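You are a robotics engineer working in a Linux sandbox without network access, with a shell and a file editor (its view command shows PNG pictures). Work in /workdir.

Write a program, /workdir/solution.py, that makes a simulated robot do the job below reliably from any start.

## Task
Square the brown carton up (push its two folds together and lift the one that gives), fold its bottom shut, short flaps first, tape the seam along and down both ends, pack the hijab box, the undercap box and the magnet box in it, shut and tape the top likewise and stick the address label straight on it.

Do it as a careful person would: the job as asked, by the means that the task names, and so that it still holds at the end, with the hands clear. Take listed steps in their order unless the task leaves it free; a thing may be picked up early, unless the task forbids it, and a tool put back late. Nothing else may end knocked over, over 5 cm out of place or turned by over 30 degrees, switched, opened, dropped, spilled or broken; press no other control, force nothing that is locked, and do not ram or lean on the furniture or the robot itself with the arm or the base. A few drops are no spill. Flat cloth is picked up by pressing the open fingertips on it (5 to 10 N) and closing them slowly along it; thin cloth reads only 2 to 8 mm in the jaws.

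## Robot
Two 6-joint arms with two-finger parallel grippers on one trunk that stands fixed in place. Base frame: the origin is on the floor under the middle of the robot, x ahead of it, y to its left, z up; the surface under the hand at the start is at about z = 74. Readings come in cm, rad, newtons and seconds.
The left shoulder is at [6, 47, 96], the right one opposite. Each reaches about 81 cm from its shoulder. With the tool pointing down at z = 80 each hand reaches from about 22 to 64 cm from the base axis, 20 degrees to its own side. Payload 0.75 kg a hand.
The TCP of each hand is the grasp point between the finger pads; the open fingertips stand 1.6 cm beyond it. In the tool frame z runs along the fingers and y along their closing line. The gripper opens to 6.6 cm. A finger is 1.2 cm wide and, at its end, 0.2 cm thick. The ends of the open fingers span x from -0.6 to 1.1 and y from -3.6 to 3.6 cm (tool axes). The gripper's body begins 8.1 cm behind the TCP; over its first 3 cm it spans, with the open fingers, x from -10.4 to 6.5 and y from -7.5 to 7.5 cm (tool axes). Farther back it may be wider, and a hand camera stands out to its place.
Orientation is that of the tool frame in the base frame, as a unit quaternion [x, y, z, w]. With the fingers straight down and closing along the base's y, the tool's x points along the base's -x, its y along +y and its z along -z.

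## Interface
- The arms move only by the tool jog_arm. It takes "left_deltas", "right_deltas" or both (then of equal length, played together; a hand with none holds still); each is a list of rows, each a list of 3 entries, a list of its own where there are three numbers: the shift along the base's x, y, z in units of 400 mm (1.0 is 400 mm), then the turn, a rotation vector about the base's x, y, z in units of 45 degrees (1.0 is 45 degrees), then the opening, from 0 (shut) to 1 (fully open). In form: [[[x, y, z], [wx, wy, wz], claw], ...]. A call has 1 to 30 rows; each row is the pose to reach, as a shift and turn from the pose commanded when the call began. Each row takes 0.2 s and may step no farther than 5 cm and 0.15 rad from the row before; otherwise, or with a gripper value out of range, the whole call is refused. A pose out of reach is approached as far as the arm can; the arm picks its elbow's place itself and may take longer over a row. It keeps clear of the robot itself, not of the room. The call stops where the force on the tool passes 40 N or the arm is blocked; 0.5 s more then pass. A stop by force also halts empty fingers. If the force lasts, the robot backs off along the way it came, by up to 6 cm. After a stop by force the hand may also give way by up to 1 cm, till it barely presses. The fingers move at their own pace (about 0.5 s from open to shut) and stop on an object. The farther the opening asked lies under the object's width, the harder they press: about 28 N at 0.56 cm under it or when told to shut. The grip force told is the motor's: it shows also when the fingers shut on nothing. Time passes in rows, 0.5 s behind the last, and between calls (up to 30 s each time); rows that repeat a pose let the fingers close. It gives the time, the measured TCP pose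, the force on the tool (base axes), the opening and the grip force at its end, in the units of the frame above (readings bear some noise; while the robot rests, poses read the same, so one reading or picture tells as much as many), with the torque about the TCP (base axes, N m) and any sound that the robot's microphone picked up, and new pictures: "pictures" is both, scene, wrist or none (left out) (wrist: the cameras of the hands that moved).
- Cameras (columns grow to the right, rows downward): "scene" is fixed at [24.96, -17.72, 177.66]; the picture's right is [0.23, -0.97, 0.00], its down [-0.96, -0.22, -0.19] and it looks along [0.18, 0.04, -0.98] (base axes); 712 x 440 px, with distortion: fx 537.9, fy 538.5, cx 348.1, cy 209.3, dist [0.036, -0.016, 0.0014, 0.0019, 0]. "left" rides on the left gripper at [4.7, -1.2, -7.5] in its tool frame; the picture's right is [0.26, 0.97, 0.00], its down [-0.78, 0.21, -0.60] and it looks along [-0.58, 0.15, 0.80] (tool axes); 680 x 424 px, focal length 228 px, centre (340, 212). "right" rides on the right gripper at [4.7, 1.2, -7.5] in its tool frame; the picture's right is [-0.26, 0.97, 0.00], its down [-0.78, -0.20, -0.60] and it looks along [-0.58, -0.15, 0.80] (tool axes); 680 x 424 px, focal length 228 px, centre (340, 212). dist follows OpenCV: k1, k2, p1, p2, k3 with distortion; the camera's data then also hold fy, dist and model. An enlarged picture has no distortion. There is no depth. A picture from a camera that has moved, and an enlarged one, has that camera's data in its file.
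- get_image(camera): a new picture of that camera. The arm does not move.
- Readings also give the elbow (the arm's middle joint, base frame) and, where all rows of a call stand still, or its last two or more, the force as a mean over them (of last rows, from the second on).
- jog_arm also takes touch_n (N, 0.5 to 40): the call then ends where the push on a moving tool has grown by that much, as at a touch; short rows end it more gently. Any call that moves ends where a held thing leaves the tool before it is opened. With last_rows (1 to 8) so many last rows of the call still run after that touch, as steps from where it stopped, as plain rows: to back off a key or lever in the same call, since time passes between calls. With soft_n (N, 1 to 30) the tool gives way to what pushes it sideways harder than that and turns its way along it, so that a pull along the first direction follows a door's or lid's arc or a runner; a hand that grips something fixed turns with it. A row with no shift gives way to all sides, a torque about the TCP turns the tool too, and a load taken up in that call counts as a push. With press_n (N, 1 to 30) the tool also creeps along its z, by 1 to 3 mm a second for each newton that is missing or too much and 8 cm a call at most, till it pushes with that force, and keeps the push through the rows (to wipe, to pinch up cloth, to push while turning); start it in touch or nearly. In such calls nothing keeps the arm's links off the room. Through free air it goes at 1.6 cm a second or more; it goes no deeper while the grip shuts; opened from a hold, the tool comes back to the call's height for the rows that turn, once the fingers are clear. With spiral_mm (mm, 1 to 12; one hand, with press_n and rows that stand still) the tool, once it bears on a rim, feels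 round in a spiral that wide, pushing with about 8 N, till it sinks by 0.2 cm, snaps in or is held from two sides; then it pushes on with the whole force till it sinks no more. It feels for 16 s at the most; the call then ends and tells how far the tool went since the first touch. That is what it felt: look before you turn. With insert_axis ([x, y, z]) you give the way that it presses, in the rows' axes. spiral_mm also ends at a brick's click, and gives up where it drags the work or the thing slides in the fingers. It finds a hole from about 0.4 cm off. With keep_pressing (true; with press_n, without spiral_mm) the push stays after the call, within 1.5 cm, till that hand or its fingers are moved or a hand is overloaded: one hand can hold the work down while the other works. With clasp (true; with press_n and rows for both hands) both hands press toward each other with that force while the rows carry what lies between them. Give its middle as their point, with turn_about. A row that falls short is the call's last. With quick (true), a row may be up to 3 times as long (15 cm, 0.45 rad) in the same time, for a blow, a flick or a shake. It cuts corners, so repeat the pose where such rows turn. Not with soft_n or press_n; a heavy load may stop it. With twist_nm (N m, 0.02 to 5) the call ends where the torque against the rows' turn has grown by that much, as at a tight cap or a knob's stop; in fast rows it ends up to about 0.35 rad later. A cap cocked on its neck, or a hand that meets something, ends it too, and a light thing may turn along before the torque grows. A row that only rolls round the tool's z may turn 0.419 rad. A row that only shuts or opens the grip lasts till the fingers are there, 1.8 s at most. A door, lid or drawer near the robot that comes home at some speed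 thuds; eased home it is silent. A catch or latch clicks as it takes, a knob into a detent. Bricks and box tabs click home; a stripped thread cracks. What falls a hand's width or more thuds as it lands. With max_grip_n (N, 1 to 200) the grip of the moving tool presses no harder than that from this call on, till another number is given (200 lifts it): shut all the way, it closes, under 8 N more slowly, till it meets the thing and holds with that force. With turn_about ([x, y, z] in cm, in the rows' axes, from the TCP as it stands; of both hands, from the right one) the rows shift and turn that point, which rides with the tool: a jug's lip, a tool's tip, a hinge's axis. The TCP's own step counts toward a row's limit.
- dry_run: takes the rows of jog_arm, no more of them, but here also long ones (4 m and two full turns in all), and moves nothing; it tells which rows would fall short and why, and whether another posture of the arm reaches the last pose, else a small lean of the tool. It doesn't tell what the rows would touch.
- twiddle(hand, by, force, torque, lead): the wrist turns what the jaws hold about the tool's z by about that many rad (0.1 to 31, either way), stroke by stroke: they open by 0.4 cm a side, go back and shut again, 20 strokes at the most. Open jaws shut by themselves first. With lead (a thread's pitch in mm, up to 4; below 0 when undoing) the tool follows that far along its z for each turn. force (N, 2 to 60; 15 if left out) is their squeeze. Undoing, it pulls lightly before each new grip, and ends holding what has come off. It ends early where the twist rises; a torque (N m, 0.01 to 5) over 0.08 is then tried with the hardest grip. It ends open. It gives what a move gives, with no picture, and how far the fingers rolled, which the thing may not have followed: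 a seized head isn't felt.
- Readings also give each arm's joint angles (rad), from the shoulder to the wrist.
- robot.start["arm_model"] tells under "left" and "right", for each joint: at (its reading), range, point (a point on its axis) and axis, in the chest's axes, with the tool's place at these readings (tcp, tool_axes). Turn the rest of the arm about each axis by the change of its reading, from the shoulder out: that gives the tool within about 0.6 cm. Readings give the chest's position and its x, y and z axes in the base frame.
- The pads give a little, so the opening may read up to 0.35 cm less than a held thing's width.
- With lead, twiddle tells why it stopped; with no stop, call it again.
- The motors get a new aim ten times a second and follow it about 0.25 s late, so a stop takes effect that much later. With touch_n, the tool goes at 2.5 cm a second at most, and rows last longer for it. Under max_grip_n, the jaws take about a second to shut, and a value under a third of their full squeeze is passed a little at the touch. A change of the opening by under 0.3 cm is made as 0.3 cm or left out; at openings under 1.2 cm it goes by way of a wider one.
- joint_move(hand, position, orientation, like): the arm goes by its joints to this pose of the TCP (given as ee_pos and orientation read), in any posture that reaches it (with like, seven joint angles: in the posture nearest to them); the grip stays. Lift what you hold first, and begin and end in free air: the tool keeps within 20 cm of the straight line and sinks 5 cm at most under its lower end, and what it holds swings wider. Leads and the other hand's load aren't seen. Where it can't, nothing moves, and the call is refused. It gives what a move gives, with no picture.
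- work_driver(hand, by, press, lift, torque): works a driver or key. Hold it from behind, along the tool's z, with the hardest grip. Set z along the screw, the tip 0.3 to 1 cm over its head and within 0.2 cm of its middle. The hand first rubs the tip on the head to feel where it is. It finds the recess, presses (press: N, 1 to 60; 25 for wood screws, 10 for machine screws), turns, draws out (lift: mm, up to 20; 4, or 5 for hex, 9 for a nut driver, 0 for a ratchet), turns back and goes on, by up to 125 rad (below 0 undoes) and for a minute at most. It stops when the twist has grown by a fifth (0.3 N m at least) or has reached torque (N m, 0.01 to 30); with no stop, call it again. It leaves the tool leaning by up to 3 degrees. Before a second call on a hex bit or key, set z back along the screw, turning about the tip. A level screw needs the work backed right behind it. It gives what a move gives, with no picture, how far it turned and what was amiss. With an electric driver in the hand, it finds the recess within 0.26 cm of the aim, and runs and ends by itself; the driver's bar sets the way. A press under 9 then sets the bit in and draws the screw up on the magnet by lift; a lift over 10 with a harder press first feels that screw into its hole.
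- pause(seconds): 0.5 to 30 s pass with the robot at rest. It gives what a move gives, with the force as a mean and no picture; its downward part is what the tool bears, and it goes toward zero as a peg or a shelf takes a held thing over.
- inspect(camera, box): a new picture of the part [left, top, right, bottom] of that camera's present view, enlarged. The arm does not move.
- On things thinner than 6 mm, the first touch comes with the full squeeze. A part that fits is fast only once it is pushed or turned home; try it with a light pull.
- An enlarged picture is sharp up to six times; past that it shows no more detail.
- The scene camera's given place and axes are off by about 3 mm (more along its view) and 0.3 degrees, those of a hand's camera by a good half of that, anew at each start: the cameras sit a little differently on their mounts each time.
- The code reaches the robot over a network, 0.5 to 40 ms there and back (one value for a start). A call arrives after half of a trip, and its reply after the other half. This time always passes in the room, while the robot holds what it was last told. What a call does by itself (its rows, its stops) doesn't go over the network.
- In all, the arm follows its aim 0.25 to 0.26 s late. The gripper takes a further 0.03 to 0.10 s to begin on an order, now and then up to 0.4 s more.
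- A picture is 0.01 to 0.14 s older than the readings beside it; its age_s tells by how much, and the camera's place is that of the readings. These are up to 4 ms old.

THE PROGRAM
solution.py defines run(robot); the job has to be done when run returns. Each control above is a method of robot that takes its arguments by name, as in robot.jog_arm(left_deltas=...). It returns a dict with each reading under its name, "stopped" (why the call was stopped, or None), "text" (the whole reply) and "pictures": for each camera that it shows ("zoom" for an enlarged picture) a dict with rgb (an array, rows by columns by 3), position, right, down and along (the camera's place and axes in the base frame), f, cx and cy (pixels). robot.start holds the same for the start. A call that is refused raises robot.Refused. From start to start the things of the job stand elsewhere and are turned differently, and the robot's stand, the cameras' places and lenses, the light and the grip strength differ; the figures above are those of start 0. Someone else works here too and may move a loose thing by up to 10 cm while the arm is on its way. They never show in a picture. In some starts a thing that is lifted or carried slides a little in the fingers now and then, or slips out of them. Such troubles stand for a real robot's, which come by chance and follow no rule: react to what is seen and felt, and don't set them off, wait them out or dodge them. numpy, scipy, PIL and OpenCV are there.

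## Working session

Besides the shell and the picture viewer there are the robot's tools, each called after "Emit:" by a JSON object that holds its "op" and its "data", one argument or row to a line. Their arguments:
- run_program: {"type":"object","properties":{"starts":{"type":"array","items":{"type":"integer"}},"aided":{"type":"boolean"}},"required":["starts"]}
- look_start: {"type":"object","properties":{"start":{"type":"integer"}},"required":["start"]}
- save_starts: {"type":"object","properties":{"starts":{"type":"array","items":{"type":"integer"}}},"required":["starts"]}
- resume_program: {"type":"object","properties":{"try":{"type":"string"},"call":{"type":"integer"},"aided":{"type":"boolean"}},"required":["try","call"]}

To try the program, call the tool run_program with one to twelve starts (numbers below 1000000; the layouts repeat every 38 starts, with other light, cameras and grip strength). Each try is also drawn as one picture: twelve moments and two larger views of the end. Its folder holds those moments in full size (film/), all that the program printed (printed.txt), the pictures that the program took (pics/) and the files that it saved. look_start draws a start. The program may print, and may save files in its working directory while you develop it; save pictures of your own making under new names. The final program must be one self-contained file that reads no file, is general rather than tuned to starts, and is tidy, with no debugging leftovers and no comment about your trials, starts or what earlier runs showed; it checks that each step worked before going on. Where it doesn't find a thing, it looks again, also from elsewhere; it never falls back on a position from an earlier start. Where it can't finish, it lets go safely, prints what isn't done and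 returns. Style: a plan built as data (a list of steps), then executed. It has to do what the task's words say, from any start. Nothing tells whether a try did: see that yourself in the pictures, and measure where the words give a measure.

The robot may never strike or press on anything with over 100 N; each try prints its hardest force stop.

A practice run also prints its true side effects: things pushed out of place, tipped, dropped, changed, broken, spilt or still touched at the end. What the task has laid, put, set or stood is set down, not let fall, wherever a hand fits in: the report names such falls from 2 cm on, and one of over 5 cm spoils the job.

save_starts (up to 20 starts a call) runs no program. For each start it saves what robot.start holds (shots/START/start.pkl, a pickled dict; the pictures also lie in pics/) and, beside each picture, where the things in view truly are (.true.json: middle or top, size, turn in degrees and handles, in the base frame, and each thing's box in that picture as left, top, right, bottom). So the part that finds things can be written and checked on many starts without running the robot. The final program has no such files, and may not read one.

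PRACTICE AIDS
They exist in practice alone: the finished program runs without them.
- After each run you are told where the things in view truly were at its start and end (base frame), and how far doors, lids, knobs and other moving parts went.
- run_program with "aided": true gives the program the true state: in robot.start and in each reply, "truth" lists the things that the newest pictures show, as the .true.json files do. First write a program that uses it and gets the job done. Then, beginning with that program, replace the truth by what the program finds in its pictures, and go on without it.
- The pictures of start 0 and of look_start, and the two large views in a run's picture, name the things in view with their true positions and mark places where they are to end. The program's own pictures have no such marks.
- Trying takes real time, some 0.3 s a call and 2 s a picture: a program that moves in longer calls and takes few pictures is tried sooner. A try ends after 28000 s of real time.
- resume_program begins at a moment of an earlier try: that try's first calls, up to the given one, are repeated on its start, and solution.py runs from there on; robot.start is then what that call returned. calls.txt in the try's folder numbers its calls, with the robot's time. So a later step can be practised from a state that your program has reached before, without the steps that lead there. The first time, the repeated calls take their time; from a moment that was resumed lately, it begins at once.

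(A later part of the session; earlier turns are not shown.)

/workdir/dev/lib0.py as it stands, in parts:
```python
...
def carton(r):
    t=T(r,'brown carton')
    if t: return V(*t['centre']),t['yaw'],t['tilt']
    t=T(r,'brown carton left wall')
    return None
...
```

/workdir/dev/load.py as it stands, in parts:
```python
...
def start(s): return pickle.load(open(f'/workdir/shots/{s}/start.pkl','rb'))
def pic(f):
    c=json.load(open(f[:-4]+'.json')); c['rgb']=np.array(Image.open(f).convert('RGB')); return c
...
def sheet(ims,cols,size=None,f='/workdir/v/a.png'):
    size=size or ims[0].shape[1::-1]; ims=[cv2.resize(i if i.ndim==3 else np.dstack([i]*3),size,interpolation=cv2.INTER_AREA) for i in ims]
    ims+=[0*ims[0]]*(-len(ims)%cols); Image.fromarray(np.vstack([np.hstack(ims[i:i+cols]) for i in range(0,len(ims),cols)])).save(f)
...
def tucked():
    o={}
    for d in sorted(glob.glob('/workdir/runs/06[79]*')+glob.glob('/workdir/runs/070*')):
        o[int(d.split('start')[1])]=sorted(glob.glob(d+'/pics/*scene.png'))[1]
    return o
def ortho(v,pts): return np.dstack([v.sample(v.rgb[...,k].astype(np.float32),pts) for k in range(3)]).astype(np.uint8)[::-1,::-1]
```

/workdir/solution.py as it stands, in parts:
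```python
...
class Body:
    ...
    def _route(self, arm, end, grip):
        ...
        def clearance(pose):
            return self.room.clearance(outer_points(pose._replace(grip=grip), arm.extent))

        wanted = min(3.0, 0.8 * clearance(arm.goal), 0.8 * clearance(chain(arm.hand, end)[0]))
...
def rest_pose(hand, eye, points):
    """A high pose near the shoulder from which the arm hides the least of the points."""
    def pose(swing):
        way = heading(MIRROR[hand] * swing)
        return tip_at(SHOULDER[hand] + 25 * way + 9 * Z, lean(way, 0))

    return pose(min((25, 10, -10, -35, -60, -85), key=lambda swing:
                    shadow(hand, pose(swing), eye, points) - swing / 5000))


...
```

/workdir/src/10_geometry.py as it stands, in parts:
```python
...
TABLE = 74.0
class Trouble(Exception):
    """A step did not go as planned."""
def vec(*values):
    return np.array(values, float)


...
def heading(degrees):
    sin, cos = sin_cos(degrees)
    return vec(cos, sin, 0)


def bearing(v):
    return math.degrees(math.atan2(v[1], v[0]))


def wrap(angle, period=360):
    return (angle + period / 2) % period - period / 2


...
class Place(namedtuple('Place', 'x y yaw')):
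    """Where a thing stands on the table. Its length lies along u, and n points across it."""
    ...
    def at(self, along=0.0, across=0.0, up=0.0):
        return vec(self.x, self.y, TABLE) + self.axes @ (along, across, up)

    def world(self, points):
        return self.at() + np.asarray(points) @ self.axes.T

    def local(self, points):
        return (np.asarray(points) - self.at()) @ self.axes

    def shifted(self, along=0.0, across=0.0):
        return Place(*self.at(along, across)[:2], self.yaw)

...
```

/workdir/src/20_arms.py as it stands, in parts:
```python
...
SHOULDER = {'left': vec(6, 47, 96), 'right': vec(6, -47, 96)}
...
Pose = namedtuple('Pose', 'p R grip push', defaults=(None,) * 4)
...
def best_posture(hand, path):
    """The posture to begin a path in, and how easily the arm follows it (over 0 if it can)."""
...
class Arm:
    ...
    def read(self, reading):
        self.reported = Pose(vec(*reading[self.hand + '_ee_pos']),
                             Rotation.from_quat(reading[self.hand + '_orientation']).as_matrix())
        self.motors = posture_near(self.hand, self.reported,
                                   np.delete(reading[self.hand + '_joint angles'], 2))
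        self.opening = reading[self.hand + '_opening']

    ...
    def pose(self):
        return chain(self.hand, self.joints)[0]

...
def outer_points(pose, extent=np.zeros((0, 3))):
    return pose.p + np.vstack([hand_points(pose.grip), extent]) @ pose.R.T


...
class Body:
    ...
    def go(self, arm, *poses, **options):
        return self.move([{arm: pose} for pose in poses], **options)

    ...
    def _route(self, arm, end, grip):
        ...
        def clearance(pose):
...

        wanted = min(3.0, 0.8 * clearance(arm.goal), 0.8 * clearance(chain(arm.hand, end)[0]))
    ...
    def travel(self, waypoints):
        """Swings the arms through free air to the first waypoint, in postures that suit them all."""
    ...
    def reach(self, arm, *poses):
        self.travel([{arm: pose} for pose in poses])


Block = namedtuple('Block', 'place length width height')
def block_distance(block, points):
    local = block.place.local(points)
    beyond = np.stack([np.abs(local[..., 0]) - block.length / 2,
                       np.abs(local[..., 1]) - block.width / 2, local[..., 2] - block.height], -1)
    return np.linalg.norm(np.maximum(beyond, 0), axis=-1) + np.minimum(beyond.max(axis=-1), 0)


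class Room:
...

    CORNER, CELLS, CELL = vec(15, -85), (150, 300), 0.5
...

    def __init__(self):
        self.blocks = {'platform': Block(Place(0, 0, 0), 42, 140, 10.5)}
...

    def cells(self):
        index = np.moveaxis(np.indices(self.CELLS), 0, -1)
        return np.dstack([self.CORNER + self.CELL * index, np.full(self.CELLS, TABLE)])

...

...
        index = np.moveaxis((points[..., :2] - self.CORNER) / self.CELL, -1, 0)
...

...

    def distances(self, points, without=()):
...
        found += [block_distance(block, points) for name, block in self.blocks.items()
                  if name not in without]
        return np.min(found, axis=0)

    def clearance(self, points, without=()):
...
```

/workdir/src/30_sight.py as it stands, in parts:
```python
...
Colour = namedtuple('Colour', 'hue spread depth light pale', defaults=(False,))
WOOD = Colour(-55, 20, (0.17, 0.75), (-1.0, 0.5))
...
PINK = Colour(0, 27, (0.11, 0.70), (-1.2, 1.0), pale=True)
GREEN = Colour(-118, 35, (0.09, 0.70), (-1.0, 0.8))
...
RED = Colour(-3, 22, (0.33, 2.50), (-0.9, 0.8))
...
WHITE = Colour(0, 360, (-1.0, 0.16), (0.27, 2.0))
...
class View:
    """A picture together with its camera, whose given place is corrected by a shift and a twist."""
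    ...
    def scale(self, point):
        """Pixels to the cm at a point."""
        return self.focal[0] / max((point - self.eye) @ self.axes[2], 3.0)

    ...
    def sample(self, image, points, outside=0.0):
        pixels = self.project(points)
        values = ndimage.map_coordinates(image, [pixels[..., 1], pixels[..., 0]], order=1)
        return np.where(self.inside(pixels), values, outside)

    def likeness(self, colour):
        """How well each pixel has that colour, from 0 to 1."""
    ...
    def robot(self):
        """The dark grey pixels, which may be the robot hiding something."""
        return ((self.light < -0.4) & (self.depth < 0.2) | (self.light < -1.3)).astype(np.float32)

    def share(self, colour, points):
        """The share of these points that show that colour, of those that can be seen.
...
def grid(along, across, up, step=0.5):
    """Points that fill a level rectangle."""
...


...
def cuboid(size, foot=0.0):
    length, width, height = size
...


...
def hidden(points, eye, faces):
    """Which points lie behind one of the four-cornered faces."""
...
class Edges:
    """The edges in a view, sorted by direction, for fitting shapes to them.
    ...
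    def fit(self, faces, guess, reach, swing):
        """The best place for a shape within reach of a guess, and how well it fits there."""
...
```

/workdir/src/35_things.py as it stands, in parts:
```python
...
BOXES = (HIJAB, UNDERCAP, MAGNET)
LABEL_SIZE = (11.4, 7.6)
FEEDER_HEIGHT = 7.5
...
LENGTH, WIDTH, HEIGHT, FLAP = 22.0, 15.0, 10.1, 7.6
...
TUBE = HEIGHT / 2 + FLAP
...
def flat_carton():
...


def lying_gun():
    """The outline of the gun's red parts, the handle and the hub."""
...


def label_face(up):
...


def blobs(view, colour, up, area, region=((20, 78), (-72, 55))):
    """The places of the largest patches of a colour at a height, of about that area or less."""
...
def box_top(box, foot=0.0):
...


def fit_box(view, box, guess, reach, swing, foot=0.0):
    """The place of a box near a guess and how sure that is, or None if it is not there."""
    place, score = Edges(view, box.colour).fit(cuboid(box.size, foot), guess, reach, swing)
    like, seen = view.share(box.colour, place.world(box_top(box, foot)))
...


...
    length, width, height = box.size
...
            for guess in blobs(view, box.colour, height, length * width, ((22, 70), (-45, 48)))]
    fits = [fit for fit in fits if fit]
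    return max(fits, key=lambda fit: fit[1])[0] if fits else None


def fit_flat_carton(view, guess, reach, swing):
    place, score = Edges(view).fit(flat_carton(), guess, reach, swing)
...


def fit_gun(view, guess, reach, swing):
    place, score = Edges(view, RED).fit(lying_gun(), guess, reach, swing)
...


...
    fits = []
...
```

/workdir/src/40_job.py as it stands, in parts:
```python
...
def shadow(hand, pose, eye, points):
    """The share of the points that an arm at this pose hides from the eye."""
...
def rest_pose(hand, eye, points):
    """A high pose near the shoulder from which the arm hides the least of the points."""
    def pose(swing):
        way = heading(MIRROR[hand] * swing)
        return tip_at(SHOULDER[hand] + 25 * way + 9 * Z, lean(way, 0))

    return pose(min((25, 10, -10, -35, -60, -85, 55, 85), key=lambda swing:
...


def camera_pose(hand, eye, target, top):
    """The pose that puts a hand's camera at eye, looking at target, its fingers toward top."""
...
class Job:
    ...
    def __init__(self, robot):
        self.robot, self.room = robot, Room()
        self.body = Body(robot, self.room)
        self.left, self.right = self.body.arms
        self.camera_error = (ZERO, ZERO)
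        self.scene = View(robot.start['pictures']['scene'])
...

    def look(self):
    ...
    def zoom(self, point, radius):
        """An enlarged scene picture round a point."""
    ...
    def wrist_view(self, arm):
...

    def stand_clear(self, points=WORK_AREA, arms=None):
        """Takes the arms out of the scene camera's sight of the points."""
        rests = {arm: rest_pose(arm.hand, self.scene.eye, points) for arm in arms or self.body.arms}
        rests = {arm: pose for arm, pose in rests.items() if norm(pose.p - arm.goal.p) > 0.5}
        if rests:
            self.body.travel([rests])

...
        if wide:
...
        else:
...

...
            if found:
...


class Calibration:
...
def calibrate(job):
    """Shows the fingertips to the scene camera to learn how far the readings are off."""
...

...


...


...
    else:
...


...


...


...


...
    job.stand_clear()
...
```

View /workdir/v/a.png

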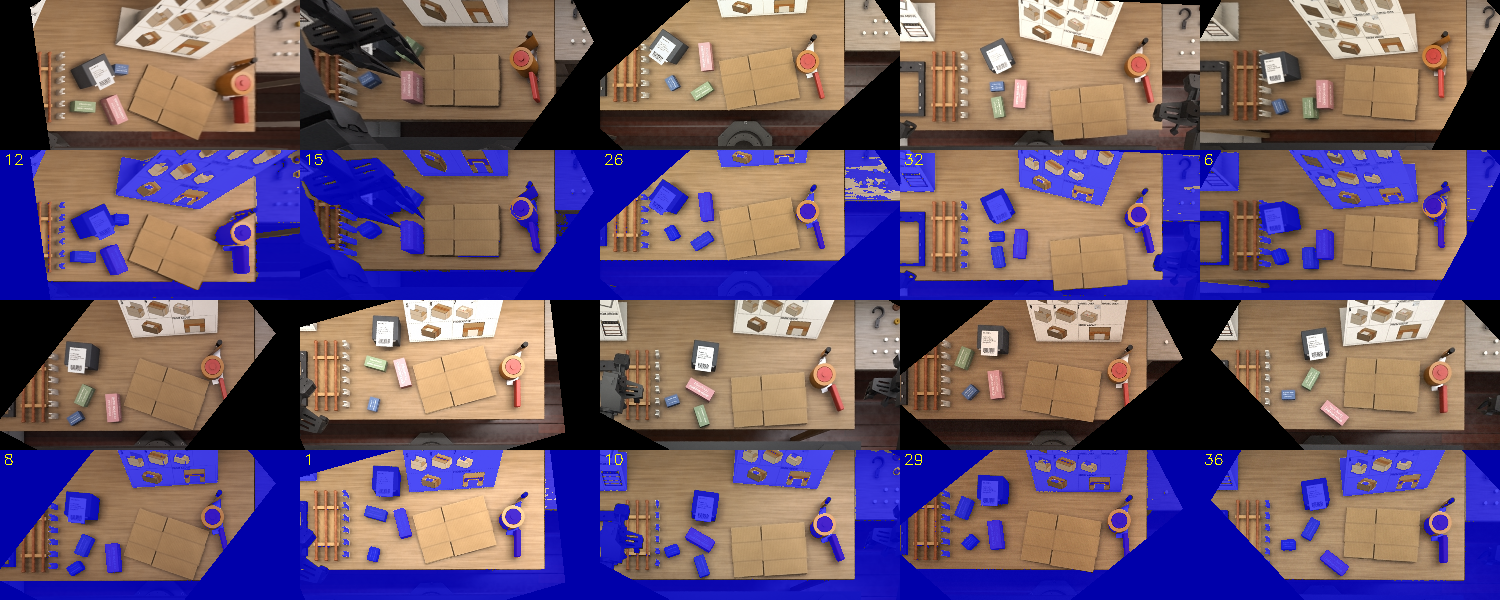

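```bash
cd /workdir; python - <<'E'
s=open('src/20_arms.py').read()
s=s[:s.index('class Room:')]+'''class Room:
    """What stands in the hands' way: known things as blocks, and other clutter as maps."""

    CORNER, CELLS, CELL = vec(15, -85), (150, 300), 0.5
    LOW, TALL = 4.5, 30.0

    def __init__(self):
        self.blocks = {'platform': Block(Place(0, 0, 0), 42, 140, 10.5)}
        self.edge = 25.0
        self.clutter, self.free = {}, np.zeros(self.CELLS)

    def cells(self):
        index = np.moveaxis(np.indices(self.CELLS), 0, -1)
        return np.dstack([self.CORNER + self.CELL * index, np.full(self.CELLS, TABLE)])

    def chart(self, clutter, free):
        """Takes the cells that are cluttered or free. Wide clutter counts as tall."""
        inward = self.CELL * ndimage.distance_transform_edt(clutter)
        self.clutter = {height: self.CELL * ndimage.distance_transform_edt(~mask)
                        for height, mask in ((self.LOW, clutter), (self.TALL, inward > 4))
                        if mask.any()}
        self.free = self.CELL * ndimage.distance_transform_edt(free)

    def _read(self, chart, points):
        index = np.moveaxis((points[..., :2] - self.CORNER) / self.CELL, -1, 0)
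        return ndimage.map_coordinates(chart, index, order=1, mode='nearest')

    def elbow_room(self, points):
        """How far points lie inside the free part of the table."""
        return self._read(self.free, points)

    def distances(self, points, without=()):
        """How far points are from everything on the table."""
        found = [np.hypot(self._read(chart, points), np.maximum(points[..., 2] - TABLE - height, 0))
                 for height, chart in self.clutter.items()]
        found += [block_distance(block, points) for name, block in self.blocks.items()
                  if name not in without]
        return np.min(found, axis=0)

    def clearance(self, points, without=()):
        return float(self.distances(points, without).min())
'''
s=s.replace('''            return self.room.clearance(outer_points(pose._replace(grip=grip), arm.extent))
''','''            points = outer_points(pose._replace(grip=grip), arm.extent)
            return min(self.room.clearance(points), points[:, 2].min() - TABLE)
''')
open('src/20_arms.py','w').write(s)

s=open('src/30_sight.py').read()
s=s.replace("PINK = Colour","BARE_TABLE = Colour(-55, 17, (0.17, 0.56), (-0.75, 0.45))\nPINK = Colour")
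open('src/30_sight.py','w').write(s)

s=open('src/40_job.py').read()
s=s.replace("(25, 10, -10, -35, -60, -85), key=lambda swing:\n                    shadow(hand, pose(swing), eye, points) - swing / 5000))",
"(25, 10, -10, -35, -60, -85, 55, 85), key=lambda swing:\n                    shadow(hand, pose(swing), eye, points) + abs(swing - 25) / 5000))")
s=s.replace('''        self.scene = View(robot.start['pictures']['scene'])
''','''        self.scene = View(robot.start['pictures']['scene'])
        self.carton = self.gun = self.label = None
        self.boxes = {}
''')
s=s.replace('''            self.body.travel([rests])

''','''            self.body.travel([rests])

    def views(self, point, radius, wide=False):
        """Ever new views of a part of the table: from the scene camera, then from a hand."""
        self.stand_clear(point + grid((-radius, radius), (-radius, radius), 0, 3).reshape(-1, 3))
        if wide or self.scene.scale(point) * radius > 150:
            yield self.look()
        else:
            yield self.zoom(point, 1.2 * radius)
        arm = self.left if point[1] > -3 else self.right
        for swing in (0, 50, -50):
            way = heading(bearing(point - SHOULDER[arm.hand]) + swing)
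            poses = [camera_pose(arm.hand, point - back * way + 27 * Z, point + 6 * way, Z)
                     for back in (6, 12, 18, 24)]
            poses = [pose._replace(grip=1) for pose in poses
                     if best_posture(arm.hand, [pose])[1] > 0
                     and self.room.clearance(outer_points(pose._replace(grip=1))) > 3]
            if poses and not len(arm.extent):
                self.body.reach(arm, poses[0])
                self.body.go(arm, Pose())
                yield self.wrist_view(arm)

    def find(self, name, finder, point, radius, wide=False):
        for view in self.views(point, radius, wide):
            found = finder(view)
            if found:
                return found
        raise Trouble(f'the {name} is not to be seen')

''',1)
s+='''

def find_flat_carton(job):
    job.carton = job.find('flat carton', lambda view: fit_flat_carton(view, Place(42, -14, -90), 16, 42),
                          vec(43, -20, TABLE), 22, wide=True)
    job.room.blocks['carton'] = Block(job.carton.shifted(WIDTH / 2), LENGTH + WIDTH, 2 * TUBE, 1.3)


def note_box(job, box, place):
    job.boxes[box] = place
    job.room.blocks[box.name] = Block(place, *box.size)


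def find_box(job, box):
    if box in job.boxes:
        point, radius = job.boxes[box].at(), 16
    else:
        point, radius = vec(45, 15, TABLE), 22
    note_box(job, box, job.find(box.name, lambda view: spot_box(view, box), point, radius, wide=True))


def find_gun(job):
    guess = job.gun or Place(50, -50, 5)
    job.gun = job.find('tape gun', lambda view: fit_gun(view, guess, 16, 32), guess.at(), 18, wide=True)
    note_gun(job)


def note_gun(job):
    job.room.blocks['gun'] = Block(job.gun.shifted(6.5, -0.5), 19, 12.5, 5.8)
    job.room.blocks['gun handle'] = Block(job.gun.shifted(-8.8, -1.8), 13.5, 3.2, 4.2)


def find_label(job):
    point = job.label.at() if job.label else vec(60, 18, TABLE)
    job.label = job.find('address label', spot_label, point + FEEDER_HEIGHT * Z, 16, wide=True)
    job.room.blocks['feeder'] = Block(job.label.shifted(2.6), 12, 12, FEEDER_HEIGHT)
    job.room.blocks['label'] = Block(job.label, *LABEL_SIZE, FEEDER_HEIGHT)


def chart_table(job):
    """Finds the table's near edge, and what else stands on it."""
    job.stand_clear()
    view, room = job.look(), job.room
    cells = room.cells()
    wood = view.sample(view.likeness(WOOD), cells) > 0.5
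    lanes = wood[:, (cells[0, :, 1] > -50) & (cells[0, :, 1] < 25)]
    step = ndimage.correlate1d(lanes.mean(axis=1), [-1, -1, -1, 1, 1, 1])[:50]
    room.edge = float(cells[np.argmax(step), 0, 0])
    known = np.any([hidden(block.place.local(cells), block.place.local(view.eye),
                           cuboid((block.length + 2.5, block.width + 2.5, block.height + 0.5)))
                    for block in room.blocks.values()], axis=0)
    seen = (view.sample(view.robot(), cells, outside=1.0) < 0.3) & (cells[..., 0] > room.edge + 1)
    bare = view.sample(view.likeness(BARE_TABLE), cells) > 0.5
    clutter = ndimage.binary_closing(~bare, iterations=2) & seen & ~known
    clutter = ndimage.binary_opening(ndimage.binary_fill_holes(clutter), np.ones((3, 3)))
    clutter &= (cells[..., 1] > job.gun.y - 4) | (cells[..., 0] > job.gun.x + 20)
    free = ndimage.binary_closing(bare | known, iterations=1) & (cells[..., 0] > room.edge) & ~clutter
    room.chart(clutter, free)


def survey(job):
    job.stand_clear()
    job.look()
    calibrate(job)
    find_flat_carton(job)
    find_gun(job)
    find_label(job)
    for box in BOXES:
        find_box(job, box)
    chart_table(job)
'''
s=s.replace('''        if wide or self.scene.scale(point) * radius > 150:
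            yield self.look()
''','''        if wide:
            yield self.look()
''')
open('src/40_job.py','w').write(s)

s=open('src/35_things.py').read()
s=s[:s.index('def find_box(')]+'''def spot_box(view, box):
    length, width, height = box.size
    fits = [fit_box(view, box, guess, 3, 90)
            for guess in blobs(view, box.colour, height, length * width, ((22, 70), (-45, 48)))]
    fits = [fit for fit in fits if fit]
    return max(fits, key=lambda fit: fit[1])[0] if fits else None


def fit_flat_carton(view, guess, reach, swing):
    place, score = Edges(view).fit(flat_carton(), guess, reach, swing)
    return place if score > 0.38 else None


def fit_gun(view, guess, reach, swing):
    place, score = Edges(view, RED).fit(lying_gun(), guess, reach, swing)
    return place if score > 0.45 else None


def spot_label(view):
    """The label on its dark feeder. u points from the label's free end into the feeder."""
    fits = []
    for guess in blobs(view, WHITE, FEEDER_HEIGHT, np.prod(LABEL_SIZE), ((42, 80), (-5, 45))):
        place, score = Edges(view, WHITE).fit(label_face(FEEDER_HEIGHT), guess, 3, 90)
        for end in (place, place._replace(yaw=wrap(place.yaw + 180))):
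            rim = np.vstack([grid((-2, 8), across, FEEDER_HEIGHT).reshape(-1, 3)
                             for across in ((-5.6, -4.6), (4.6, 5.6))])
            dark = (view.sample(view.light, end.world(rim)) < -0.3).mean()
            if score > 0.5 and dark > 0.6 and abs(end.yaw) < 90:
                fits.append((score * dark, end))
    return max(fits)[1] if fits else None
'''
s=s.replace('''    like, seen = view.share(box.colour, place.world(box_top(box, foot)))
    return (place, score * like) if like > 0.7 and seen > 0.25 and score > 0.2 else None
''','''    like, seen = view.share(box.colour, place.world(box_top(box, foot)))
    return (place, score * like) if like > 0.7 and seen > 0.25 and score > 0.25 else None
''')
open('src/35_things.py','w').write(s)
E
cd dev; cat > t23.py <<'E'
from load import *
import time
class Fake(Job):
    def __init__(s,v): s.room=Room(); s.scene=v; s.carton=s.gun=s.label=None; s.boxes={}
    def stand_clear(s,*a): pass
    def look(s): return s.scene
    def views(s,*a): yield s.scene
ims=[]
for s,f in tucked().items():
    j=Fake(View(pic(f))); t=time.time()
    for fn in(find_flat_carton,find_gun,find_label,*[lambda j,b=b:find_box(j,b) for b in BOXES]):
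        try: fn(j)
        except Trouble as e: print(s,e)
    chart_table(j); r=j.room; pts=r.cells(); im=ortho(j.scene,pts).copy(); F=lambda a:a[::-1,::-1]
    im[F(r.free==0)]//=2; im[F(r.clutter[4.5]==0)]=(255,0,255)
    if 30. in r.clutter: im[F(r.clutter[30.]==0)]=(255,0,0)
    for b in r.blocks.values(): im[F(np.abs(block_distance(b,pts-5*Z))<.3)]=(0,255,255)
    cv2.putText(im,str(s),(3,14),0,.5,(255,255,0)); ims.append(im)
    print(s,'edge',r.edge,np.round(j.label,1) if j.label else None,np.round(j.gun,1),round(time.time()-t,1))
sheet(ims,4,(400,200))
E
python t23.py
```

```text
12 the address label is not to be seen
12 edge 24.0 None [ 43.1 -48.3   6.1] 12.6
15 the address label is not to be seen
15 edge 29.5 None [ 52.  -51.   11.3] 9.0
26 the address label is not to be seen
26 edge 35.0 None [ 54.6 -39.9  15.4] 7.9
32 the address label is not to be seen
32 edge 25.0 None [ 52.4 -54.1  15.6] 9.2
6 edge 25.0 [51.3 20.1 10.1] [ 55.3 -54.5   2.2] 8.9
8 edge 24.5 [57.4 21.4 -5.7] [ 51.4 -43.   14.4] 7.9
1 edge 30.0 [69.1 20.4 -2.2] [ 50.8 -40.4  -0. ] 10.7
10 the address label is not to be seen
10 edge 25.0 None [ 47.3 -47.2  22.9] 8.4
29 edge 30.0 [65.3 16.4 -1.8] [ 49.4 -45.2   5.4] 8.8
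36 edge 25.0 [62.9  6.8  9.4] [ 48.  -53.    3.6] 7.9
```

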